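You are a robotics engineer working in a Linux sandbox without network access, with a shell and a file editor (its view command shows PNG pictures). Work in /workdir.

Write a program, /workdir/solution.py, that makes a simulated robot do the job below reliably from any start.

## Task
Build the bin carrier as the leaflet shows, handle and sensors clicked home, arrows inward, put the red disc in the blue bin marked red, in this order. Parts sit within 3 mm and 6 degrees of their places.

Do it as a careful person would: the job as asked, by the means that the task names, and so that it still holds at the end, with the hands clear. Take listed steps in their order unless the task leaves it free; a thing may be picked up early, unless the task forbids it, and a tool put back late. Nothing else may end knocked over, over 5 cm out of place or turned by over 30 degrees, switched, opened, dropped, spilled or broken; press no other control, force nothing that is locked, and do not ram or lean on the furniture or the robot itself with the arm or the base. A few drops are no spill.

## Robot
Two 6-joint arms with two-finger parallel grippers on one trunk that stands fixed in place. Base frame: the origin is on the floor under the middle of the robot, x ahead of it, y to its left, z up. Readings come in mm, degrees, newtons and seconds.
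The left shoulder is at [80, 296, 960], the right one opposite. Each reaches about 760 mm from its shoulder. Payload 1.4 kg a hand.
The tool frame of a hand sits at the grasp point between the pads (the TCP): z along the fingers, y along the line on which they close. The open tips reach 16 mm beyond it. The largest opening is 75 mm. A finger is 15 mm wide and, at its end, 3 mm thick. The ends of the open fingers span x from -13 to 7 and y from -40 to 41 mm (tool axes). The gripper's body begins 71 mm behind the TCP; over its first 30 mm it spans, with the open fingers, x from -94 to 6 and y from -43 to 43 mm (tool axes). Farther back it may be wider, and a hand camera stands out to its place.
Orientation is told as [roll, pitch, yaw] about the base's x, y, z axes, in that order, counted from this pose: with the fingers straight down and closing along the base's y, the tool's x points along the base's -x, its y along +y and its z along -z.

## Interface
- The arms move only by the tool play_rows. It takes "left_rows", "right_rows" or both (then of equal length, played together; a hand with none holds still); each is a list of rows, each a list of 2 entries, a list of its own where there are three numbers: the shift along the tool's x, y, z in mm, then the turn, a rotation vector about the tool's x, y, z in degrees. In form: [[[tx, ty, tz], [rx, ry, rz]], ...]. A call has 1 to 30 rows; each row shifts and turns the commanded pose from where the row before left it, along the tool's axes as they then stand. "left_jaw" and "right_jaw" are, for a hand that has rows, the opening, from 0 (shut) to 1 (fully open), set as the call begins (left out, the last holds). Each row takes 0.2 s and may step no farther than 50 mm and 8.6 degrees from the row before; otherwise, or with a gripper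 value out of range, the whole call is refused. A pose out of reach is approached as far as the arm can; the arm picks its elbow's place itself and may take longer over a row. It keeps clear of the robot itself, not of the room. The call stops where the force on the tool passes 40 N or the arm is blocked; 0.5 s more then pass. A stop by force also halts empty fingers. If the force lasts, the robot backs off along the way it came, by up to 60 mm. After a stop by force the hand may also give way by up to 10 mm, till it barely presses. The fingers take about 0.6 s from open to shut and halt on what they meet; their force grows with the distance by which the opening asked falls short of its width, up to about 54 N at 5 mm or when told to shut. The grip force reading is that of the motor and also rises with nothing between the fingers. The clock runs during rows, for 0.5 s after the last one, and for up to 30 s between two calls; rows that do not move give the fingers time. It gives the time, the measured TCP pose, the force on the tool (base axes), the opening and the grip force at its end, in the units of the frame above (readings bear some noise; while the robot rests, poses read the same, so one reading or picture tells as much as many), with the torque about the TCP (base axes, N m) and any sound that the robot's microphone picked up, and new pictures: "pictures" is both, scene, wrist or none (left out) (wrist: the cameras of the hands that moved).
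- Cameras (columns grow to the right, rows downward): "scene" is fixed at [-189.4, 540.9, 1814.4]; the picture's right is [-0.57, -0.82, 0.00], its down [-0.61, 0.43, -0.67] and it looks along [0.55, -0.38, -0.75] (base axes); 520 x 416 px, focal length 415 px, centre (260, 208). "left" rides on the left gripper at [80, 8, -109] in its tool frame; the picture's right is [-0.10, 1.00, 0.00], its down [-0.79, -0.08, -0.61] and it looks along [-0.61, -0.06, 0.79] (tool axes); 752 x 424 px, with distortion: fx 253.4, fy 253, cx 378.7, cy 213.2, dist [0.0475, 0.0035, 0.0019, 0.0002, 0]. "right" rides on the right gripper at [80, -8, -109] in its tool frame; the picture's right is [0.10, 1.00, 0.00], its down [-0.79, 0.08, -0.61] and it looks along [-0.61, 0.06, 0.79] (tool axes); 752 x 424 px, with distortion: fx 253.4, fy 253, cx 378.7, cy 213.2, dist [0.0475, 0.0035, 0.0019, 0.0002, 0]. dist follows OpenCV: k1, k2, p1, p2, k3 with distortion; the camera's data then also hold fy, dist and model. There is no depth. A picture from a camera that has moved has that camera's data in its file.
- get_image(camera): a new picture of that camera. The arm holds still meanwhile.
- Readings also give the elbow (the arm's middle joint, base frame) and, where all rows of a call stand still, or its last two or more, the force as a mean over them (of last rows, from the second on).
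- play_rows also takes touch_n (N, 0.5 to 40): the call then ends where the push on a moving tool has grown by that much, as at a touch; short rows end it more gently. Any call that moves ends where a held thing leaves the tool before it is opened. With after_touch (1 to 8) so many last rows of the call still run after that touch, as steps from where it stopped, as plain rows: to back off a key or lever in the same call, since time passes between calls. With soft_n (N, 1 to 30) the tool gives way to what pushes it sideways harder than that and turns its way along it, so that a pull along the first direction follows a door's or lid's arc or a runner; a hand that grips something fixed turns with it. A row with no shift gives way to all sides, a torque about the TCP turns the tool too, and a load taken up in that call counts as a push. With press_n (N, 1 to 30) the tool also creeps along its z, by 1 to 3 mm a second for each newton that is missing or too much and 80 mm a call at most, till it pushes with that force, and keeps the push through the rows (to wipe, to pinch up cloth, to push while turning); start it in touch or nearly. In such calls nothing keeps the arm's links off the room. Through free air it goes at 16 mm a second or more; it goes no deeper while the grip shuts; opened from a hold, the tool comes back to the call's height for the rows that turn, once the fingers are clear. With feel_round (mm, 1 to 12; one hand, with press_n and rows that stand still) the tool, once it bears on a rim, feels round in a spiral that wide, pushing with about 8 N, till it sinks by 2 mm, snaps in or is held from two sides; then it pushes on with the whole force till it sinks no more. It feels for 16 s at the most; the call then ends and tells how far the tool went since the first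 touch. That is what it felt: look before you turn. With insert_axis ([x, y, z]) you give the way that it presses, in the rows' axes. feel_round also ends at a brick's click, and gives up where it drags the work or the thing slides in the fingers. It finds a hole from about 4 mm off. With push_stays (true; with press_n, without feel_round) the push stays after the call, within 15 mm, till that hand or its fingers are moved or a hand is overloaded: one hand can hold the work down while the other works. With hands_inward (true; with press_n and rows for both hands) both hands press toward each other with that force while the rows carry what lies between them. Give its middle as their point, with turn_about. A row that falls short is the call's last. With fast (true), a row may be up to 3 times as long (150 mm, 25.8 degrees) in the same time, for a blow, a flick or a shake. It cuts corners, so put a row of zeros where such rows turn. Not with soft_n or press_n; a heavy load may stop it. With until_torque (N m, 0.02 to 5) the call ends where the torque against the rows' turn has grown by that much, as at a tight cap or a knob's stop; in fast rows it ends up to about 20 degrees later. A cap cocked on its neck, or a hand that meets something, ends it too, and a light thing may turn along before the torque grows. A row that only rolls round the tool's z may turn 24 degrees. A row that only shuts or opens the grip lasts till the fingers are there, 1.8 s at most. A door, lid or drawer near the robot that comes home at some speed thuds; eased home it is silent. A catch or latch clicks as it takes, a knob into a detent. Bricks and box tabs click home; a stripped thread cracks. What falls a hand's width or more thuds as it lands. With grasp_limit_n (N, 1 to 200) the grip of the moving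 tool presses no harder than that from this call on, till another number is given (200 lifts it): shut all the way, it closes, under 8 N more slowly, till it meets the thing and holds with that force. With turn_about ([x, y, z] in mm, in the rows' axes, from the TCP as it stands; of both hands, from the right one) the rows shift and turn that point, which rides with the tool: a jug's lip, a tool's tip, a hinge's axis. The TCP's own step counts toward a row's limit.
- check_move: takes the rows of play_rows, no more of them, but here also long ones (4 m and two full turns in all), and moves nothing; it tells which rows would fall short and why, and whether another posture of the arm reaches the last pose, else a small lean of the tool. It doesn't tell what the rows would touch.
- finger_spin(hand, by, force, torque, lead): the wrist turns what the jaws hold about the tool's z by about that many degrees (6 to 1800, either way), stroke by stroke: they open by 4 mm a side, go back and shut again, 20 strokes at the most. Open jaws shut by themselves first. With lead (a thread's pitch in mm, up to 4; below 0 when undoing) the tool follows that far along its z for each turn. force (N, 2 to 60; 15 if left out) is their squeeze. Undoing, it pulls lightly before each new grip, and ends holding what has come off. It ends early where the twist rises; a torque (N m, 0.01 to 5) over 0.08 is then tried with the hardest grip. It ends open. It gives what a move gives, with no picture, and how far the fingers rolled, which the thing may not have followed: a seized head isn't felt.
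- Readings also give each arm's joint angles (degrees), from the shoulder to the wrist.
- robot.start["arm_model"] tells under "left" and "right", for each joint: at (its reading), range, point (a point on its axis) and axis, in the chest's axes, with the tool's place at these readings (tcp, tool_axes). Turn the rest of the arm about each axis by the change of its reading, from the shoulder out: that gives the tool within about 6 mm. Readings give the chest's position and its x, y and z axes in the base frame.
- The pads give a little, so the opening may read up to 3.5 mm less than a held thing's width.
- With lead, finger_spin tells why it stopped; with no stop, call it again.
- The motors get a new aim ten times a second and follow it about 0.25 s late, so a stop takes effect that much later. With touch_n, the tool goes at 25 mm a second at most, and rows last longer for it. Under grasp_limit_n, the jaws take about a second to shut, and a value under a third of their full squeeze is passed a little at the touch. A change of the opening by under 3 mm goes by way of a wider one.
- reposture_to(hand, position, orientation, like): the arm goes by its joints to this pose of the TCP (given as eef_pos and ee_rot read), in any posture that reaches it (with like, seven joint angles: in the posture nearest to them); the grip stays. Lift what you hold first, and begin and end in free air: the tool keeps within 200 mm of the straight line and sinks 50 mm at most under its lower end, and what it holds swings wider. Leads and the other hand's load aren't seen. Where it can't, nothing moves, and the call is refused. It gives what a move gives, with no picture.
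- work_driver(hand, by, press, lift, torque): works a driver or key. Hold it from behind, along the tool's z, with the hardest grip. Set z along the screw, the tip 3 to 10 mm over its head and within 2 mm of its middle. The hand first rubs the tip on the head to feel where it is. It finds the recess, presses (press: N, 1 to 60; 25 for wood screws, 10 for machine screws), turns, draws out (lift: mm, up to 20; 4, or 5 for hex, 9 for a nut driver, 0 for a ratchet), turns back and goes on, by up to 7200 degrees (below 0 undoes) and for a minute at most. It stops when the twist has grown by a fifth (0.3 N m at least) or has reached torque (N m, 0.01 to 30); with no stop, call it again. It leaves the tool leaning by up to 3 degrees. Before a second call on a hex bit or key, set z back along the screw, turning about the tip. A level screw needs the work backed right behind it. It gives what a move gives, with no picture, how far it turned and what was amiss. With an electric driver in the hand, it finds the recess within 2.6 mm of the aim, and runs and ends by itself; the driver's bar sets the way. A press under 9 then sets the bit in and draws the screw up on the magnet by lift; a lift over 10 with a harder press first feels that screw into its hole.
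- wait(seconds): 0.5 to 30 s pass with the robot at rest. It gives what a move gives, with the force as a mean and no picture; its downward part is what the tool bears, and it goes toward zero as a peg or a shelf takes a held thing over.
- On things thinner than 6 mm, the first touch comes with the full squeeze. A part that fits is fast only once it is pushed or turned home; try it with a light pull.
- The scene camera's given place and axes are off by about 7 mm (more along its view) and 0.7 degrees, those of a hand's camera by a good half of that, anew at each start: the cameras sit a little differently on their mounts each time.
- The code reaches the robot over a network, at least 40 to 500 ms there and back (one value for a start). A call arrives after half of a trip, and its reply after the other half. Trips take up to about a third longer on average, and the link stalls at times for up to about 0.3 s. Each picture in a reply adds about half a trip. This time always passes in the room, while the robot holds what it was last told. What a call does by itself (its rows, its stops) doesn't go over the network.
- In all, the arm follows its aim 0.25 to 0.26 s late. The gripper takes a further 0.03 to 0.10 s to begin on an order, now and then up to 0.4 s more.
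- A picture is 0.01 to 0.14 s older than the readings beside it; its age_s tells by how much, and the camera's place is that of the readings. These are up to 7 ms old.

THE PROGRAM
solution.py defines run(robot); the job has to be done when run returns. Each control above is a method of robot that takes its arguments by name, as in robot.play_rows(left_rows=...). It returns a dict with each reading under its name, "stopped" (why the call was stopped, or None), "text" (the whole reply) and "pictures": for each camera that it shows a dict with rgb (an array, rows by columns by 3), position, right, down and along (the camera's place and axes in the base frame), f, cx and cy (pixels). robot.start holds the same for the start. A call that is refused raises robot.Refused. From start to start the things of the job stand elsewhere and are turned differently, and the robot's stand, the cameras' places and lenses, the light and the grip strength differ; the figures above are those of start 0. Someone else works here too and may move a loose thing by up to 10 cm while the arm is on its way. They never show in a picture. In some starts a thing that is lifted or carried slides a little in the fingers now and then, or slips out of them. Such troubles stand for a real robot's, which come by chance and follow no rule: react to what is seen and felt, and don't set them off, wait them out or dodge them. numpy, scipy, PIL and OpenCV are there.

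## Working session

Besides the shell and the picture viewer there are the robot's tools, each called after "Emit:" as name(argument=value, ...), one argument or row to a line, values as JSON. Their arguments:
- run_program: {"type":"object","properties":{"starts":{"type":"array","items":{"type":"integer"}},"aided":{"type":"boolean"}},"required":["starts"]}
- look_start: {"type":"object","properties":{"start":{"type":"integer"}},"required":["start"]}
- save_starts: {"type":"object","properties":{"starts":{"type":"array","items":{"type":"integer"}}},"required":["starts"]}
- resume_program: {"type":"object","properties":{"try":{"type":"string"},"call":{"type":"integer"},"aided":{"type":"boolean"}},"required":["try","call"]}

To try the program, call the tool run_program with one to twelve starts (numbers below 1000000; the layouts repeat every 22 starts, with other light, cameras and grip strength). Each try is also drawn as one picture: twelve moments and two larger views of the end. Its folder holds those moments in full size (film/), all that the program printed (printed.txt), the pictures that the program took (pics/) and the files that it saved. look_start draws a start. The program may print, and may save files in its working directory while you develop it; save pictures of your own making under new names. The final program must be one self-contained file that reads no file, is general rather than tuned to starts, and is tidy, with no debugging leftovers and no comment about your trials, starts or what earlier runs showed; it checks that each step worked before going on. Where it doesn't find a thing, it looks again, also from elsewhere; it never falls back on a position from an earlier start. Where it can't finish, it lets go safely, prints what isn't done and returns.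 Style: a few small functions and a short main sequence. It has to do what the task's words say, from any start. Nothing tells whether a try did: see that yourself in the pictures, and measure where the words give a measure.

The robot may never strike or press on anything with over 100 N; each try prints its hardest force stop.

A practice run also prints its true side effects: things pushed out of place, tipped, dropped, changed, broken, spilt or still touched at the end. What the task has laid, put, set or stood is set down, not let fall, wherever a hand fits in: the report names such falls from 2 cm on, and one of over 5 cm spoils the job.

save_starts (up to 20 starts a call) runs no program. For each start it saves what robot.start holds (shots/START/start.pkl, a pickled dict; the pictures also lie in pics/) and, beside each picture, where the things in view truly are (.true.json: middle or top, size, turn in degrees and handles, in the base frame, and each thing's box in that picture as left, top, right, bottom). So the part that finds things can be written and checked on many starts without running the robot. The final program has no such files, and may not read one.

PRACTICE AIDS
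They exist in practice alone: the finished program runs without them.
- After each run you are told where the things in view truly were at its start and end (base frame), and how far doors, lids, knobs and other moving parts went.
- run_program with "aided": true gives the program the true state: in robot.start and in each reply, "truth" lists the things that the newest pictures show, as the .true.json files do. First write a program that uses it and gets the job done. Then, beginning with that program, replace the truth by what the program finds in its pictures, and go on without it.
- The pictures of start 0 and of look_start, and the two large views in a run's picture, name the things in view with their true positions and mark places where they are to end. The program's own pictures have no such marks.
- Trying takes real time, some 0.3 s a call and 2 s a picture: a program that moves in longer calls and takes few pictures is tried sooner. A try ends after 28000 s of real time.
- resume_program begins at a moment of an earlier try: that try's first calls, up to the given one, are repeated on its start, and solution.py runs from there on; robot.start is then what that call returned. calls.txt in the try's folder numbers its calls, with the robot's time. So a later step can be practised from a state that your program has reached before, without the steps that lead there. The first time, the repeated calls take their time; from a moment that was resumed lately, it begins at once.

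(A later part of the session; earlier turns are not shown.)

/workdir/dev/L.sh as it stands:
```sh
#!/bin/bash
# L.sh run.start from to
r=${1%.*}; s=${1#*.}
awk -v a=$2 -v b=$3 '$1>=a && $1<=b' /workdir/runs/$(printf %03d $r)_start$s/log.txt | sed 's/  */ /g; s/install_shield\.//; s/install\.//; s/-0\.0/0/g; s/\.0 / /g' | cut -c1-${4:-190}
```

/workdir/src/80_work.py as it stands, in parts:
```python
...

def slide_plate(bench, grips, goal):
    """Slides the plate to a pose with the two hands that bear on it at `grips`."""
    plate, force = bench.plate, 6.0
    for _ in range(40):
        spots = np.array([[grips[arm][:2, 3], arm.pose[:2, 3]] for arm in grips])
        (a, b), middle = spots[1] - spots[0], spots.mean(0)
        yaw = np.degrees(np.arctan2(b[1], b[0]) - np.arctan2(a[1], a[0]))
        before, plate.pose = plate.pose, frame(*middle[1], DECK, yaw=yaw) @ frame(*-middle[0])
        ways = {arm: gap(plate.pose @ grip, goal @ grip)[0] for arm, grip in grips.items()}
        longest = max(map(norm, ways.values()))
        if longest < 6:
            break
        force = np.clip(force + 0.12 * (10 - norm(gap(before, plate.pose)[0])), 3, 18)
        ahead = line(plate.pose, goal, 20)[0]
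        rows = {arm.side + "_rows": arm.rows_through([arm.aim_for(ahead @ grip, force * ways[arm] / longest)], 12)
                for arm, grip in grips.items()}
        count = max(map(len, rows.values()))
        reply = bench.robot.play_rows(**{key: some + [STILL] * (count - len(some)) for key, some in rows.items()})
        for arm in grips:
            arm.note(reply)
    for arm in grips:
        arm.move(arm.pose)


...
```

```bash
cd /workdir && for s in 0 9 14; do echo == $s; grep -B3 -A1 'heard: snap' runs/012_start$s/log.txt | grep -v '!!' | sed 's/<.*> w/w/; s/  */ /g'; done;  dev/L.sh 12.14 284 289
```

```text
== 0
240 lower.settle.move r w 29.4 F [-2.7 -5.3 -1.8] off [-2.4 -0.1 7.8 -0.1 0.4 -0.1]
241 lower.settle.move r w 29.4 F [0.7 0.7 -0.5] off [-0.3 -0.2 8.4 -0.1 0.1 0.3]
242 put.lower.move r w 29.4 F [-3.5 -4.9 1.8] off [0.6 0.7 4.8 0.4 -0.3 0.3]
243 put.lower.move r w 29.4 F [-0.1 0.4 14.5] off [-2.0 0.5 -1.7 0.0 -0.1 0.2]
--
272 lower.settle.move r w 29.6 F [0.1 -0.3 1.0] off [-0.4 0.0 10.5 0.2 -0.1 0.3]
273 put.lower.move r w 29.6 F [0.5 1.1 4.7] off [-1.2 -0.8 5.4 -0.0 0.1 0.1]
274 put.lower.move r w 29.6 F [-3.1 -4.0 14.8] off [-1.2 -0.3 4.5 -0.1 -0.6 0.3]
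275 put.lower.move r w 29.6 F [-1.2 -2.3 23.1] off [0.7 -0.1 -2.7 -0.2 -0.5 0.1]
--
291 lower.settle.move r w 29.4 F [-0.1 0.5 2.4] off [-1.0 -0.3 9.0 0.2 0.4 0.2]
292 lower.settle.move r w 29.4 F [1.3 0.8 1.0] off [-0.2 0.2 9.3 0.0 -0.1 -0.0]
293 put.lower.move r w 29.4 F [0.1 0.2 3.4] off [-0.3 0.0 5.8 -0.0 -0.3 0.0]
294 put.lower.move r w 29.4 F [-2.2 -1.4 12.3] off [0.9 -2.0 -0.8 -0.2 -0.4 -0.2]
--
312 lower.settle.move r w 15.0 F [-0.2 -1.1 -1.2] off [-3.1 -1.4 11.5 -0.3 0.5 0.1]
313 lower.settle.move r w 15.0 F [0.8 0.4 -0.1] off [-0.4 -0.1 10.6 -0.1 -0.0 -0.0]
314 put.lower.move r w 15.0 F [-0.7 -0.4 3.7] off [1.4 0.6 7.2 0.2 -0.4 -0.1]
315 put.lower.move r w 15.0 F [0.6 -0.2 12.9] off [0.2 -0.4 -1.3 0.1 -0.6 0.1]
== 9
233 lower.settle.move r w 29.3 F [-1.5 -3.2 0.1] off [-1.1 0.2 9.7 0.0 -0.2 -0.0]
234 lower.settle.move r w 29.3 F [-0.9 -1.2 -0.1] off [0.2 -0.7 9.5 -0.0 -0.2 -0.2]
235 put.lower.move r w 29.3 F [-5.1 -7.6 0.9] off [0.7 0.3 4.3 0.3 -0.2 -0.0]
236 put.lower.move r w 29.3 F [1.2 2.7 13.9] off [-1.4 0.3 -3.2 -0.0 0.2 0.0]
--
254 lower.settle.move r w 29.3 F [-0.8 -1.8 0.7] off [-1.1 -0.5 9.2 0.1 -0.1 -0.1]
255 lower.settle.move r w 29.3 F [-3.5 -2.5 -0.1] off [-0.1 -0.5 8.6 0.3 0.1 -0.1]
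256 put.lower.move r w 29.3 F [1.0 1.0 2.8] off [0.8 0.2 4.4 0.2 0.1 -0.1]
257 put.lower.move r w 29.3 F [0.0 0.3 14.6] off [0.3 -0.5 -3.0 -0.2 -0.2 -0.2]
--
275 lower.settle.move r w 29.3 F [-2.6 -1.6 -0.1] off [-1.2 -0.5 9.0 0.1 0.1 -0.1]
276 lower.settle.move r w 29.3 F [-1.2 -1.4 1.2] off [-0.7 -0.2 8.8 -0.1 0.0 -0.0]
277 put.lower.move r w 29.3 F [-0.2 -0.7 2.2] off [1.3 0.3 4.5 0.0 -0.5 -0.1]
278 put.lower.move r w 29.3 F [1.3 1.8 13.5] off [1.1 -0.2 -2.9 -0.3 -0.7 -0.2]
--
298 lower.settle.move r w 14.9 F [-1.8 -1.2 -1.2] off [-0.7 -0.5 11.3 -0.2 0.2 -0.0]
299 put.lower.move r w 14.9 F [0.7 -0.8 3.4] off [-0.7 0.4 6.3 -0.0 -0.0 -0.1]
300 put.lower.move r w 14.9 F [0.0 -0.7 11.9] off [-2.5 -0.2 -0.8 -0.3 0.1 0.1]
301 put.lower.move r w 14.9 F [2.0 0.8 21.5] off [-3.7 -3.8 -6.5 -0.7 0.6 -0.0]
== 14
241 lower.settle.move r w 29.2 F [1.0 1.9 -0.2] off [0.2 0.1 6.4 -0.2 0.2 0.2]
242 lower.settle.move r w 29.2 F [0.8 2.1 0.7] off [-0.1 0.2 6.9 -0.1 0.2 -0.0]
243 put.lower.move r w 29.2 F [3.0 4.7 5.1] off [-0.5 -0.2 5.3 0.2 -0.1 -0.0]
244 put.lower.move r w 29.2 F [1.0 1.3 14.8] off [-0.8 0.4 -2.8 -0.4 0.3 -0.1]
--
262 lower.settle.move r w 29.2 F [0.4 -1.4 0.3] off [1.1 1.4 10.8 0.1 -0.2 0.0]
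263 lower.settle.move r w 29.2 F [3.4 3.5 1.0] off [0.3 -0.1 8.8 -0.1 -0.1 0.0]
264 put.lower.move r w 29.2 F [0.2 0.5 5.4] off [1.1 -0.4 4.6 0.0 -0.0 -0.2]
265 put.lower.move r w 29.2 F [0.4 0.1 15.4] off [0.8 0.2 -1.7 -0.5 -0.2 -0.2]
--
328 lower.settle.move r w 29.2 F [0.5 -0.2 -0.3] off [-1.1 0.5 7.8 -0.3 0.2 -0.1]
329 lower.settle.move r w 29.2 F [-0.3 0.9 -0.4] off [0.2 -0.4 8.7 -0.2 0.1 -0.3]
330 put.lower.move r w 29.2 F [2.1 1.8 4.2] off [1.0 -0.8 4.6 -0.1 -0.3 -0.1]
331 put.lower.move r w 29.2 F [-0.9 -2.3 13.7] off [1.3 -0.2 -1.8 -0.7 -0.2 -0.2]
--
351 lower.settle.move r w 15.2 F [3.5 3.9 0.8] off [-0.2 0.1 12.4 -0.1 -0.3 0.1]
352 put.lower.move r w 15.2 F [-0.3 0.8 0.2] off [0.4 0.5 6.8 0.1 -0.4 0.2]
353 put.lower.move r w 15.2 F [2.8 1.4 12.8] off [-0.9 0.2 0.3 -0.6 -0.3 0.1]
354 put.lower.move r w 15.2 F [-1.6 -2.7 22.6] off [-1.1 -1.2 -3.9 -0.7 0.4 0.1]
284 put.lower.move r <325.5 -138.5 887.6 -1 -10.9 0.8> w 29.2 F [2.5 2 4.9] off [0.1 0.6 4.9 0.3 -0.2 -0.2]
285 put.lower.move r <324.6 -137.5 887.4 -1.2 -10.8 1.0> w 29.2 F [-1.7 -2 16.6] off [-0.8 1.5 4.7 0.1 -0.1 0]
286 put.lower.move r <324.2 -137.9 885.4 -1.4 -10.5 1.0> w 29.2 F [0.1 -1.3 24.5] off [-1.3 1 2.7 -0.1 0.1 -0.1]
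287 put.lower r <326.2 -138.4 887.7 -0.6 -11.2 0.9> w 29.2 F [-2.3 0.1 5.1] off [0.9 0.8 5.1 0.7 -0.5 0]
288 put.lower.move r <325.5 -137.2 887.4 -0.7 -11.1 0.9> w 29.2 F [-1.6 -2.5 17.9] off [0.2 2 4.7 0.6 -0.4 0]
289 put.lower.move r <324.4 -137.4 884.5 -1.2 -10.7 0.9> w 29.2 F [0 -1.4 25.9] off [-1.1 1.6 1.8 0.1 0 -0.1]
```

```bash
cd /workdir && dev/L.sh 12.6 131 143 150; for s in 0 1 6 9 13 14; do echo == $s; grep 'look.*grip' runs/012_start$s/log.txt | sed 's/ .*grip//' | awk '{k=$0; sub(/^[0-9]+/,"",k); if($1>p+14)printf "%s ",$0; p=$1}' | sed 's/\.[0-9]//g; s/-0/0/g'; echo; done; cat runs/012_start6/calls.txt | sed -n 133,137p | cut -c1-200
```

```text
131 pinch.settle.move r <374 -387 876.7 0.1 -15.1 -1.2> w 37.4 F [-5.4 3.1 -0.6]
132 pinch.jaw r <373.5 -386.8 876.2 0.1 -14.9 -1.2> w 21.4 F [-0.5 0.8 0.3]
133 look r local [-0.3 3.3 1.2 0.2 -0.4 -0.3] pl:0.68/158 gu:0.81/126 gu:0.90/149 se:0.96/102 se:0.96/103 di:0.90/22 se:0.96/103
134 move r <372.4 -385.7 896.5 0.5 -14.4 -1.4> w 21.4 F [-0.1 0.6 -2.0] off [-27.9 -302.4 15 0.4 0.7 -1.1]
135 !! stopped in row 13 (right hand): the held thing left the tool; the commanded pose is now the measured one ['stopped in row 13 (right hand): the 
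135 travel r <417.3 -168.3 943.4 0.3 -14.2 -0.4> w 0 F [1.8 0.4 0.5] off [16.9 -84.9 61.9 0.2 1 -0.2]
135 ## PRINT Again, because stopped in row 13 (right hand): the held thing left the tool; the commanded pose is now the measured one
136 release r <417.4 -168.6 943.3 0.3 -14.2 -0.5> w 0 F [1.1 0.2 0.6]
137 release.jaw r <417.1 -168.8 943.4 0.2 -14.1 -0.5> w 12.1 F [-1.3 0 -0.3]
138 release.move r <417.1 -169.9 973.2 0.2 -13.9 -0.5> w 12.1 F [0.4 1.5 -1.2]
139 survey.travel r <424 -168.9 992.6 -0.1 -12.7 -0.1> w 12.1 F [-2.2 -0.2 -1.7]
140 look r local [-2.2 1.6 0.5 -0.1 0 0.2] pl:0.92/591 gu:0.59/19 G:0.47/27 sh:0.63/37
140 ## PLAN t=0 cpu=29 3 right guide [<-7 0 21 0 -15 0.0> 22] <417.4 -264.9 856 0 0 22.8> <10.6 -62 0 0 0 0>
141 pinch.jaw r <422.6 -170.7 991.7 -0.5 -12 0.5> w 37.8 F [-2.3 0.1 -1.0]
142 pinch.travel r <410.7 -268.7 908.4 -0.2 -14.6 22.6> w 37.8 F [1.4 0.2 -0.2]
143 look r local [-1.1 1.3 -0.7 0.3 -0.2 0.2] pl:0.87/592 G:0.47/96 W:0.43/56 sh:0.75/116 gu:0.41/112
143 ## PRINT Again, because the guide is not where it was
== 0
74 <-6 0 20 0 -15 0> 94 <-6 0 20 0 -14 0> 114 <-7 0 21 0 -25 0> 135 <-6 0 21 0 -15 0> 154 <-7 0 21 0 -15 0> 176 <0 -70 64 0 15 -90> 238 <-5 0 19 0 -28 0> 259 <-4 0 19 0 -10 0> 290 <-3 0 21 0 -20 0> 310 <0 -7 39 0 -19 89> 330 <-9 47 71 0 -29 0> 359 <-10 47 69 0 -19 0> 393 <-10 47 70 0 -30 0> 428 <-6 47 70 0 -18 0> 467 <0 0 15 0 13 0> 
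== 1
81 <-6 0 20 0 -15 0> 103 <-7 0 21 0 -14 0> 126 <-7 0 19 0 -15 0> 145 <-6 0 20 0 -15 0> 166 <-6 0 19 0 -14 0> 192 <0 -70 71 0 15 -90> 
== 6
72 <-7 0 21 0 -14 0> 94 <-7 0 19 0 -14 0> 115 <-6 0 21 0 -15 0> 
== 9
72 <-7 0 24 0 -15 0> 92 <-8 0 21 0 -14 0> 113 <-7 0 21 0 -15 0> 134 <-8 0 22 0 -15 0> 153 <-7 0 21 0 -15 0> 173 <0 -70 62 0 15 -90> 231 <-5 0 19 0 -20 0> 252 <-6 0 21 0 -9 0> 273 <-5 0 21 -1 -10 0> 294 <0 -9 39 0 -19 90> 316 <-10 47 76 -1 -33 0> 347 <-9 47 71 0 -20 0> 372 <-9 47 67 -1 -20 0> 399 <3 0 15 0 17 0> 
== 13
66 <-7 0 20 0 -14 0> 86 <-6 0 21 0 -14 0> 108 <-6 0 21 0 -14 0> 128 <-7 0 20 0 -14 0> 147 <-7 0 20 0 -14 0> 
== 14
70 <-7 0 20 0 -14 0> 91 <-7 0 22 0 -14 0> 117 <-6 0 21 0 -25 0> 139 <-6 0 21 0 -15 0> 158 <-7 0 20 0 -15 0> 184 <0 -70 59 0 15 -90> 238 <-5 0 19 0 -20 0> 260 <-4 0 19 0 -10 0> 281 <-4 0 20 -1 -10 0> 347 <0 -8 38 0 -19 90> 370 <-9 47 70 0 -30 0> 395 <-10 47 70 0 -20 0> 422 <-12 47 68 0 -20 0> 448 <0 0 15 1 14 0> 
133 206.3 s get_image
134 208.0 s play_rows
135 211.4 s play_rows
136 212.3 s play_rows
137 213.9 s play_rows
```

```bash
cd /workdir && dev/L.sh 12.14 436 503 | sed 's/return_plate.//; s/slide_plate/sl/' | awk 'NR<42 || NR%6<2' | cut -c1-140; grep -h '!! stopped' runs/012_start9/log.txt | cut -c1-400
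```

```text
436 park.travel l <272.6 329.6 1000.5 0.2 -10.1 -0.1> w 21.1 F [0.9 -0.8 0.7]
437 pinch.jaw r <269.7 -326.6 1001 -0.3 -10.2 0.2> w 55.9 F [0.2 -0.7 -0.4]
438 pinch.travel r <401.7 -559.7 927.1 0.2 15 73.7> w 55.9 F [-1.7 0.9 -0.3]
439 look r local [1.7 1.1 0.1 0.1 -0.2 0.0] di:0.99/68
440 pinch.settle.move r <403.3 -561.1 904.8 -0.5 15.1 73.4> w 55.9 F [1.2 -0.3 1.1]
441 pinch.settle.move r <401.9 -564.6 903.7 0 15 73.9> w 55.9 F [-2.2 0.2 0.3]
442 pinch.settle.move r <404.1 -565.8 903.8 -0.1 15.1 73.9> w 55.9 F [-0.4 0.5 -0.6]
443 pinch.jaw r <404.3 -566.1 903.9 0.2 15 74.3> w 38.9 F [-0.8 0.3 1.3]
444 look r local [1.3 0.9 0.5 0.1 0.2 0.0] di:0.98/68
445 move r <401.8 -563.1 925.8 0.7 15 74.2> w 38.9 F [-1.2 0.4 -1.8] off [-2.6 -674.5 29.8 -26.5 36.2 70.5]
446 travel r <476.2 -146.2 1005.4 -20 -12.9 28.1> w 38.9 F [-7.4 -6 -4.7] off [81.3 -259.2 112.5 -21.8 8.8 20.7]
447 travel r <394.3 115 950 0.8 -28 -0.4> w 38.9 F [-1.6 -1.2 0.6] off [1.3 3.2 58.7 0.7 -1.2 -0.2]
448 look r local [-0.7 2.7 -2.9 -0.6 0.5 -0.2] pl:0.73/340 di:0.80/59 off [-1.3 4.9 55.7 -0.3 -0.4 -1.1] grip <-0.4 -0.1 15.5 1.1 14.6 0.9>
449 lay_disc.settle.move r <396.2 120.2 920 2.2 -28.8 -0.5> w 38.9 F [0.6 1.6 0.5] off [2.9 8.8 29.3 1.7 -1.5 -0.3]
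450 lay_disc.settle.move r <388.6 109.8 902.5 -1.5 -26.1 1.8> w 38.9 F [-4 -5.5 -2.5] off [-5.2 -2.1 11.3 -1.7 1.2 0.2]
451 lay_disc.settle.move r <395 111 910.5 -0.3 -27 0.7> w 38.9 F [-0.6 -1.5 -2.1] off [1.3 -0.8 19.4 -0.5 0.4 -0.3]
452 lay_disc.settle.move r <394.2 111.4 911 -0.1 -27.2 0.9> w 38.9 F [1.4 0.8 0.4] off [0.5 -0.3 20 -0.4 0.2 0.0]
453 look r local [-1.3 0 -3.2 -0.5 0.4 -0.1] pl:0.64/327 di:0.60/49 off [0.1 -2.7 19.5 -0.8 1 -0.2] grip <-1 -0.5 16 1.9 13.7 1.0>
454 lay_disc.settle.move r <394.7 115.3 896 1.1 -28.6 0.7> w 38.9 F [2.8 2.8 4.8] off [1.4 4.1 5.2 0.1 -0.4 -0.1]
455 lay_disc.settle.move r <395.5 115.2 896.7 1.9 -29.2 0.2> w 38.9 F [1.2 2 4.5] off [2.4 4.1 5.9 0.8 -0.9 -0.1]
456 lay_disc.settle.move r <396.8 114.4 896.1 2.1 -29.3 0.0> w 38.9 F [-0.8 -0.1 3.1] off [3.6 3.3 5.4 1 -1 -0.2]
457 lay_disc.settle.move r <396.1 114.5 896.8 2.2 -29.4 0.0> w 38.9 F [3.7 5.8 5.0] off [3 3.4 6.1 1.1 -1.1 -0.1]
458 lay_disc.settle.move r <396 114.2 896.3 2 -29.2 0.3> w 38.9 F [2.2 2.9 5.7] off [2.9 3.1 5.5 0.9 -0.9 0.1]
459 look r local [-0.6 0.3 -3 -0.3 0.2 -0.3] pl:0.77/357 di:0.67/46 off [4.1 3.5 5.7 0 -0.3 -1.1] grip <-1.3 -1 16.1 3.3 12.9 1.3>
460 lay_disc.release r <396.8 117.6 897.1 2.3 -29.4 0.1> w 38.9 F [-3.3 -5.7 -1.4]
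461 lay_disc.release.jaw r <397 117.5 897.1 2.1 -29.3 0.1> w 39.6 F [-1.9 -2.4 -0.5]
462 lay_disc.release.jaw r <397.3 117.6 896.9 2.3 -29.4 0.1> w 38.9 F [1.1 2 1.7]
463 lay_disc.release.move r <398.5 119.8 918.4 2.4 -29.5 0> w 38.9 F [-0.8 -1.4 -0.5]
464 look r local [0.9 -1.8 -3.6 -0.5 0.1 -0.6] pl:0.58/269
465 park.travel r <271.4 -326.7 1000.1 -0.8 -10.3 -0.1> w 38.9 F [0.8 0.5 0.8]
466 jaw r <271.4 -326.7 1000.1 -0.8 -10.3 -0.1> w 38.9 F [1.3 0.1 0.5]
467 travel r <275.6 -192.9 912 -0.3 -24.6 0> w 38.9 F [0.6 -0.3 0.2]
468 look r local [-0.5 -0.4 2 0 0.1 -0.1] pl:0.68/694
469 settle.move r <278.1 -193.2 871.4 -0.1 -24.9 -0.2> w 38.9 F [0.5 2.3 1.1]
470 settle.move r <279.3 -195.7 871.6 -0.4 -24.9 -0.2> w 38.9 F [0.1 -0.1 1.3]
471 settle.move r <278 -198.1 870.3 -0.6 -24.7 -0.2> w 38.9 F [1.5 0.1 -1.1]
472 jaw l <271.6 328.9 999.9 0.2 -9.9 -0.1> w 0 F [0 0.8 0.3]
473 travel l <278.8 173.7 912.3 -0.2 -24.6 -0.3> w 0 F [0 -0.2 1.2]
474 look l local [-0.7 1.5 -0.3 -0.3 0.2 -0.1] pl:0.73/515
475 settle.move l <280.1 173.7 873.1 -0.2 -24.5 0.2> w 0 F [1.9 0 1.7]
476 sl r <285.7 -196.9 872.5 -1.1 -23.5 1.1> w 38.9 F [-14.6 -2.7 7.3]
476 sl l <285.9 175 869.6 0.6 -23 -0.8> w 0 F [-11.5 -0.2 4.8]
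477 sl r <286.4 -197.2 873.6 -1.1 -21.9 1.6> w 38.9 F [-14.9 -0.5 9.1]
479 sl l <287.3 174.7 870.2 -0.2 -21.2 -1.2> w 0 F [-14.3 3.3 4.9]
480 sl r <289.2 -196.3 873.9 -0.8 -21.9 1.8> w 38.9 F [-11.5 2.4 7.8]
482 sl l <305 174.2 870.7 -0.4 -22.9 -0.9> w 0 F [-13.7 2.7 -0.3]
483 sl r <306.4 -192.9 874.6 -0.4 -23.5 1.5> w 38.9 F [-16.8 -0.8 3.0]
485 sl l <327.1 173.9 870.9 -0.7 -22.3 -1.9> w 0 F [-9.2 -1.9 2.3]
486 sl r <323.6 -190.5 875.5 0 -23.9 0.3> w 38.9 F [-14.8 -1 7.7]
488 sl l <358.1 171.9 870.1 -0.8 -24.1 -2.0> w 0 F [-10.3 1.2 0.8]
489 sl r <352.6 -192.4 875.4 -0.3 -22.9 1.5> w 38.9 F [-15.8 0.4 6.2]
491 sl l <374.6 170.6 870 -0.9 -23.8 -1.2> w 0 F [-9 0.6 -0.9]
492 sl r <378.5 -195.1 875.5 -0.6 -23.8 2.5> w 38.9 F [-17.8 -0.9 -0.9]
495 sl.move l <383.6 172.1 871.7 -0.6 -23.6 -0.3> w 0 F [-4.8 2.2 0.2]
496 move r <348.7 -189.7 894.8 -1 -24.2 2.5> w 38.9 F [1.5 1.4 0.3]
501 look l local [-2.1 3.7 3.7 0.4 0.2 0.5] pl:0.68/589 di:0.02/11
502 park.travel r <268.4 -326.3 997.6 -0.6 -9.7 -0.3> w 38.9 F [2.8 0.8 0.8]
436 !! stopped in row 1 (left hand): the arm was blocked (hand on something outside); the commanded pose is now the measured one ['stopped in row 1 (left hand): the arm was blocked (hand on something outside); the commanded pose is now the measured one']
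```

```bash
cd /workdir && ls && ls src dev && wc -l src/* && cat dev/mk.sh && ls runs 2>/dev/null | tail -30
```

```text
__pycache__
dev
pics
runs
shots
show.py
solution.py
src
start0
dev:
L.sh
ba0.py
binP.pkl
binV.pkl
cal.pkl
cal2.pkl
crop.py
e1.py
e2.py
e3.py
e4.py
e5.py
e6.py
e7.py
e8.py
e9.py
ed.py
fake.py
kin.py
lib0.py
log.py
mk.sh
mont.py
src_v1
state.sh
t0.py
t1.py
t10.py
t11.py
t12.py
t13.py
t14.py
t15.py
t16.py
t17.py
t18.py
t19.py
t2.py
t3.py
t4.py
t5.py
t6.py
t7.py
t8.py
t9.py
tools.py
v.py

src:
10_base.py
20_shape.py
30_models.py
35_parts.py
40_vision.py
45_search.py
50_kin.py
60_arm.py
70_bench.py
80_work.py
   79 src/10_base.py
   98 src/20_shape.py
   67 src/30_models.py
   47 src/35_parts.py
  138 src/40_vision.py
   43 src/45_search.py
   39 src/50_kin.py
  111 src/60_arm.py
  145 src/70_bench.py
  294 src/80_work.py
 1061 total
#!/bin/bash
# usage: mk.sh [dev files...]  -> solution.py = src/* + dev files
cd /workdir; cat src/*.py "$@" > solution.py; python3 -m py_compile solution.py
002_start0
003_start0
004_start0
005_start0
006_start1
006_start13
006_start14
006_start6
007_start0
007_start1
008_start1
009_start1
010_start1
011_start6
011_start9
012_start0
012_start1
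012_start13
012_start14
012_start6
012_start9
```

```bash
cd /workdir && cat src/10_* src/20_* src/30_* src/35_*
```

```text
"""Builds the bin carrier of the leaflet and lays the red disc in the red bin.

Every part is found by fitting its edges in the hand cameras' pictures, and is
steered onto its place by comparing it with the plate in the same picture.
Units: mm, degrees, newtons. Poses are 4 x 4 matrices in the base frame.
"""
import collections
import copy
import functools
import itertools

import cv2
import numpy as np
from scipy.optimize import least_squares
from scipy.spatial import ConvexHull
from scipy.spatial.transform import Rotation

inv, norm = np.linalg.inv, np.linalg.norm


class Trouble(Exception):
    """A step did not work."""


# ---------------------------------------------------------------- poses

def frame(x=0, y=0, z=0, roll=0, pitch=0, yaw=0):
    pose = np.eye(4)
    pose[:3, :3] = Rotation.from_euler("xyz", [roll, pitch, yaw], degrees=True).as_matrix()
    pose[:3, 3] = x, y, z
    return pose


def tool(x, y, z, lean=0, yaw=0, roll=0):
    """A hand's pose: fingers down, leaning away from the camera by `lean`."""
    return frame(x, y, z, roll, -lean, yaw) @ np.diag([-1.0, 1, -1, 1])


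def nudged(pose, shift=(0, 0, 0), turn=(0, 0, 0)):
    """The pose shifted, and turned about its own origin, in base axes."""
    out = pose.copy()
    out[:3, :3] = Rotation.from_rotvec(turn, degrees=True).as_matrix() @ pose[:3, :3]
    out[:3, 3] += shift
    return out


def raised(pose, height):
    return nudged(pose, (0, 0, height))


def gap(start, end):
    """The shift and the turn that nudge one pose into another."""
    turn = Rotation.from_matrix(end[:3, :3] @ start[:3, :3].T).as_rotvec(degrees=True)
    return end[:3, 3] - start[:3, 3], turn


def line(start, end, step):
    """Poses along the straight way to `end`, at most `step` mm and a fifth as many degrees apart."""
    shift, turn = gap(start, end)
    count = int(max(norm(shift), 5 * norm(turn)) / step) + 1
    return [nudged(start, shift * k / count, turn * k / count) for k in range(1, count + 1)]


def apply(pose, points):
    return np.asarray(points, float) @ pose[:3, :3].T + pose[:3, 3]


def yaw_of(pose):
    return np.degrees(np.arctan2(pose[1, 0], pose[0, 0]))


def tilt_of(pose):
    return np.degrees(np.arccos(np.clip(pose[2, 2], -1, 1)))


def unit(vectors):
    return vectors / (norm(vectors, axis=-1, keepdims=True) + 1e-9)


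# ---------------------------------------------------------------- shapes

FIXED = (1e-3,) * 6
GREY = np.ones(3) / 3
COLOURS = {"red": (1, -.5, -.5), "green": (-1, 1, 0), "blue": (-.5, -.5, 1), "yellow": (.5, .5, -1),
           "white": GREY, "black": -GREY, "steel": (0, 0, 0)}


class Solid:
    """A convex piece of one colour, with sample points along its edges."""

    def __init__(self, corners, colour, step=3.0, hides=True, creases=False, on="steel"):
        self.corners = corners = np.array(corners, float)
        self.style, hull = (colour, step, hides, creases, on), ConvexHull(corners)
        self.planes = np.unique(hull.equations.round(5), axis=0) if hides else np.zeros((0, 4))
        self.contrast = np.subtract(COLOURS[colour], COLOURS[on])
        rows = []
        for face, neighbours in enumerate(hull.neighbors if step else []):
            for k, other in enumerate(neighbours):
                one, two = hull.equations[[face, other], :3]
                a, b = corners[np.delete(hull.simplices[face], k)]
                if face < other and one @ two < 0.9999 and norm(b - a) > 0.5:
                    count = int(np.ceil(norm(b - a) / step))
                    rows += [np.r_[a + (b - a) * (i + .5) / count, unit(b - a), one, two, self.contrast,
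                                   creases and one @ two < 0.3] for i in range(count)]
        self.samples = np.array(rows).reshape(-1, 16)


class Body:
    """A shape at a pose; `doubt` is how far off the pose may be (x, y, z, and turns about them)."""

    def __init__(self, name, solids):
        self.name, self.pose, self.doubt, self.support, self.seen = name, None, FIXED, 0.0, 0
        self.shape(solids)

    def shape(self, solids):
        self.solids = solids
        self.samples = np.vstack([solid.samples for solid in solids])
        self.corners = np.vstack([solid.corners for solid in solids])
        points = np.vstack([np.r_[solid.corners, solid.samples[:, :3]] for solid in solids
                            if np.ptp(solid.corners[:, 2]) > 0.1])
        self.points = points[np.unique(points // 6, axis=0, return_index=True)[1]]
        self.middle = (self.corners.min(0) + self.corners.max(0)) / 2
        self.radius = norm(self.corners - self.middle, axis=1).max()

    def at(self, pose, doubt=FIXED):
        twin = copy.copy(self)
        twin.pose, twin.doubt = pose, doubt
        return twin

    def centre(self):
        return apply(self.pose, self.middle)

    def bottom(self):
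        return apply(self.pose, self.corners)[:, 2].min()


def clearance(movers, obstacles):
    """The least distance between two groups of bodies, told up to 30 mm."""
    least = 30.0
    for pair in itertools.product(movers, obstacles):
        if norm(pair[0].centre() - pair[1].centre()) < pair[0].radius + pair[1].radius + least:
            for one, other in (pair, pair[::-1]):
                points = apply(inv(other.pose) @ one.pose, one.points)
                points = points[(np.abs(points - other.middle) < np.ptp(other.corners, axis=0) / 2 + 30).all(1)]
                for planes in (solid.planes for solid in other.solids if len(solid.planes) and len(points)):
                    least = min(least, (points @ planes[:, :3].T + planes[:, 3]).max(1).min())
    return least


def prism(outline, low, high):
    return [(x, y, z) for x, y in outline for z in (low, high)]


def box(xs, ys, zs):
    return list(itertools.product(xs, ys, zs))


def circle(x, y, radius, count=12):
    angles = np.arange(count) * 2 * np.pi / count
    return np.c_[x + radius * np.cos(angles), y + radius * np.sin(angles)]


def rounded(half_x, half_y, radius, y=0):
    """The outline of a rectangle with round corners."""
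    return [(sx * (half_x - radius + radius * np.cos(a)), y + sy * (half_y - radius + radius * np.sin(a)))
            for sx in (-1, 1) for sy in (-1, 1) for a in np.radians([0, 45, 90])]


def mark(outline, z, colour, on="steel", step=2.0):
    """A flat mark on a level face."""
    return Solid(prism(outline, z, z + 0.05), colour, step, hides=False, on=on)


def stripe(x, y, half_x=8, half_y=30):
    return np.array(list(itertools.product((x - half_x, x + half_x), (y - half_y, y + half_y))))


BENCH, TRAY, DECK = 850.0, 856.0, 862.0
BAYS = {"red": 124.0, "white": 0.0, "green": -124.0}
GUIDE_X, GUIDE_YS, SENSOR_X, HANDLE_X, SLOT_X = 10.6, (-186.0, -62.0, 62.0, 186.0), -66.4, -90.4, 88.6


def plate_shape():
    solids = [Solid(box((-101, 101), (-199, 199), (-9, 0)), "steel", 8, hides=False, creases=True)]
    solids += [Solid(box((73.3, 77.5), (-170, 170), (0, 6)), "steel", 0)]
    solids += [mark(stripe(18.6, y), 0, colour) for colour, y in BAYS.items()]
    solids += [Solid(box((83, 94), (side * 157.3, side * 177.8), (0, 39)), "black") for side in (-1, 1)]
    pins = [(GUIDE_X + dx, y, 3, 10.5) for y in GUIDE_YS for dx in (-35, 35)]
    pins += [(SENSOR_X, y + dy, 2, 5.7) for y in BAYS.values() for dy in (-9, 9)]
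    pins += [(HANDLE_X, y, 3, 8) for y in (-45, 45)]
    return solids + [Solid(prism(circle(x, y, r), 0, h), "black", 2, hides=False) for x, y, r, h in pins]


@functools.lru_cache
def hand_body(width):
    sections = [(16, -8, -0.4, -0.2, 2.3), (0, -25, 1, 0.4, 4.5), (-20, -48, 2, 2.2, 10.2),
                (-42, -85, 4, 7.5, 20.1), (-72, -94, 4, 8, 26)]
    rings = [[(6, near, z), (6, back, z), (x, far, z), (x, back, z)] for z, x, near, far, back in sections]
    camera, palm = box((60, 118), (-30, 30), (-150, -95)), box((-94, 7), (-44, 44), (-130, -63))
    solids = [Solid(camera, "black", 0), Solid(palm, "black", 0)]
    for side, k in itertools.product((-1, 1), range(4)):
        corners = [(x, side * (y + 0.512 * width), z) for x, y, z in rings[k] + rings[k + 1]]
        solids.append(Solid(corners, "black", 2 if k < 3 else 0))
    return Body("hand", solids)


def guide_shape():
    outline = rounded(55, 11, 4.5)
    holes = [mark(circle(x, 0, 3.3), 20, "black", step=1.8) for x in (-35, 35)]
    return [Solid(prism(outline, 0, 20), "steel", 6), mark(outline, 20, "white", step=3)] + holes


def sensor_shape():
    arrow = mark([(6, 0), (-4.8, 5.4), (-4.8, -5.4)], 18, "black", "yellow")
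    return [Solid(prism(rounded(7, 15, 2), 0.7, 18), "yellow", 2, creases=True), arrow]


def handle_shape():
    bar = [(x, y, z + 33.7) for x, z in rounded(7.8, 6.3, 2) for y in (-53, 53)]
    return [Solid(bar, "black")] + [Solid(prism(rounded(7.8, 8.8, 2, y), 1, 28), "black") for y in (-45, 45)]


def disc_shape():
    return [Solid(prism(circle(0, 0, 19.6, 32), 0, 5.5), "red")]


def bin_shape(colour):
    profile = [(59, 2), (59, 68), (-50, 68), (-63, 41), (-63, 3)]
    pieces = [box((57, 59), (-45, 45), (2, 78)), box((57, 66.5), (-52.4, 52.4), (72, 78)),
              box((-44, 57.7), (-49.2, 49.2), (0, 1.2)), box((-66.4, -60), (-43.8, 43.8), (3.5, 41)),
              box((-60, -28), (-43, 43), (1, 2.5)) + box([-60], (-43, 43), [20])]
    for side in (-1, 1):
        pieces += [[(x, side * y, z) for x, z in profile for y in (42.5, 44.8)],
                   box((-48.5, 66.5), (side * 44, side * 52.4), (68.5, 77.4)),
                   box((-49, -46), (side * 44, side * 53), [74]) + box((-66, -63), (side * 43, side * 48), [41])]
    labels = [(prism(stripe(31.8, 0, 6.3), 1.25, 1.3), colour), (box((56.45, 56.5), (-30, 30), (43.3, 58.6)), colour),
              (box((-66.55, -66.5), (-31, 31), (12.6, 28.4)), "white")]
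    return [Solid(piece, "blue", 4) for piece in pieces] + [Solid(*label, 3, False, on="blue") for label in labels]


def shield_shape():
    return [Solid([(x, y, z + 50) for y, z in rounded(170, 50, 3) for x in (-1.5, 1.5)], "steel", 4)]




Grip = collections.namedtuple("Grip", "pose width")


def grips(x, y, z, width, leans, yaws=(0,)):
    return [Grip(frame(yaw=yaw) @ tool(x, y, z, lean), width) for yaw in yaws for lean in leans]


class Part(Body):
    """A thing of the job."""

    sign = None      # colour, height and flat patches by which it is spotted from above
    level = TRAY     # the height of what it stands on at first
    grips = ()       # the hand's poses on it, the best first
    twins = (0,)     # the turns about its upright that leave it the same
    weight = 0
    entry = 0        # how far above its seat it meets its pins, slots or guides
    feel = (1, 1, 0)
    slack = 2.2
    opening = 12
    snaps = False

    def __init__(self, name, solids, **traits):
        super().__init__(name, solids)
        vars(self).update(traits)
        self.base = self.corners[self.corners[:, 2] < 3]


PLATE = Part("plate", plate_shape(), level=DECK, sign=("green", 0, [(stripe(18.6, -124), 1), (stripe(18.6, 124), -1)]))
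GUIDE = Part("guide", guide_shape(), twins=(0, 180), entry=12, grips=grips(-7, 0, 21, 22, (15, 25, 5, 33)),
             sign=("white", 20, [(stripe(0, 0, 55, 11), 1), (circle(35, 0, 3.5), -2), (circle(-35, 0, 3.5), -2)]))
SHIELD = Part("shield", shield_shape(), weight=2.7, feel=(.5, 2, 0), entry=40, grips=grips(70, 0, 62, 3, [-15], [-90]), twins=(0, 180))
SENSOR = Part("sensor", sensor_shape(), entry=6, snaps=True, sign=("yellow", 12, [(stripe(0, 0, 10, 16), 1)]),
              grips=grips(-5, 0, 21, 30, (10, 20, 28), (0, 180)) + grips(-5, 0, 21, 14, (10, 25), (90, -90)))
HANDLE = Part("handle", handle_shape(), twins=(0, 180), entry=9, snaps=True,
              sign=("black", 34, [(stripe(0, 0, 10, 54), 1)]), grips=grips(-8, 0, 39, 16, (20, 10, 30), [90]))
BINS = {colour: Part(colour + " bin", bin_shape(colour), weight=1, entry=20, sign=(colour, 51, [(stripe(56, 0), 1)]),
                     grips=grips(-10, 47.5, 70, 10, (20, 30, 10)) + grips(-10, -47.5, 70, 10, (20, 30, 10)))
        for colour in BAYS}
DISC = Part("disc", disc_shape(), level=888, entry=35, twins=range(0, 360, 10), sign=("red", 4, [(circle(0, 0, 20), 1)]),
            grips=grips(0, 0, 15.3, 40, [-15]), opening=4)

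JOB = ([(GUIDE, frame(GUIDE_X, y)) for y in GUIDE_YS[::-1]] + [(SHIELD, frame(SLOT_X, yaw=180))]
       + [(SENSOR, frame(SENSOR_X, y)) for y in BAYS.values()] + [(HANDLE, frame(HANDLE_X))]
       + [(BINS[colour], frame(GUIDE_X, BAYS[colour])) for colour in ("green", "white", "red")]
       + [(DISC, frame(GUIDE_X - 4, BAYS["red"], 18, pitch=-42))])
```

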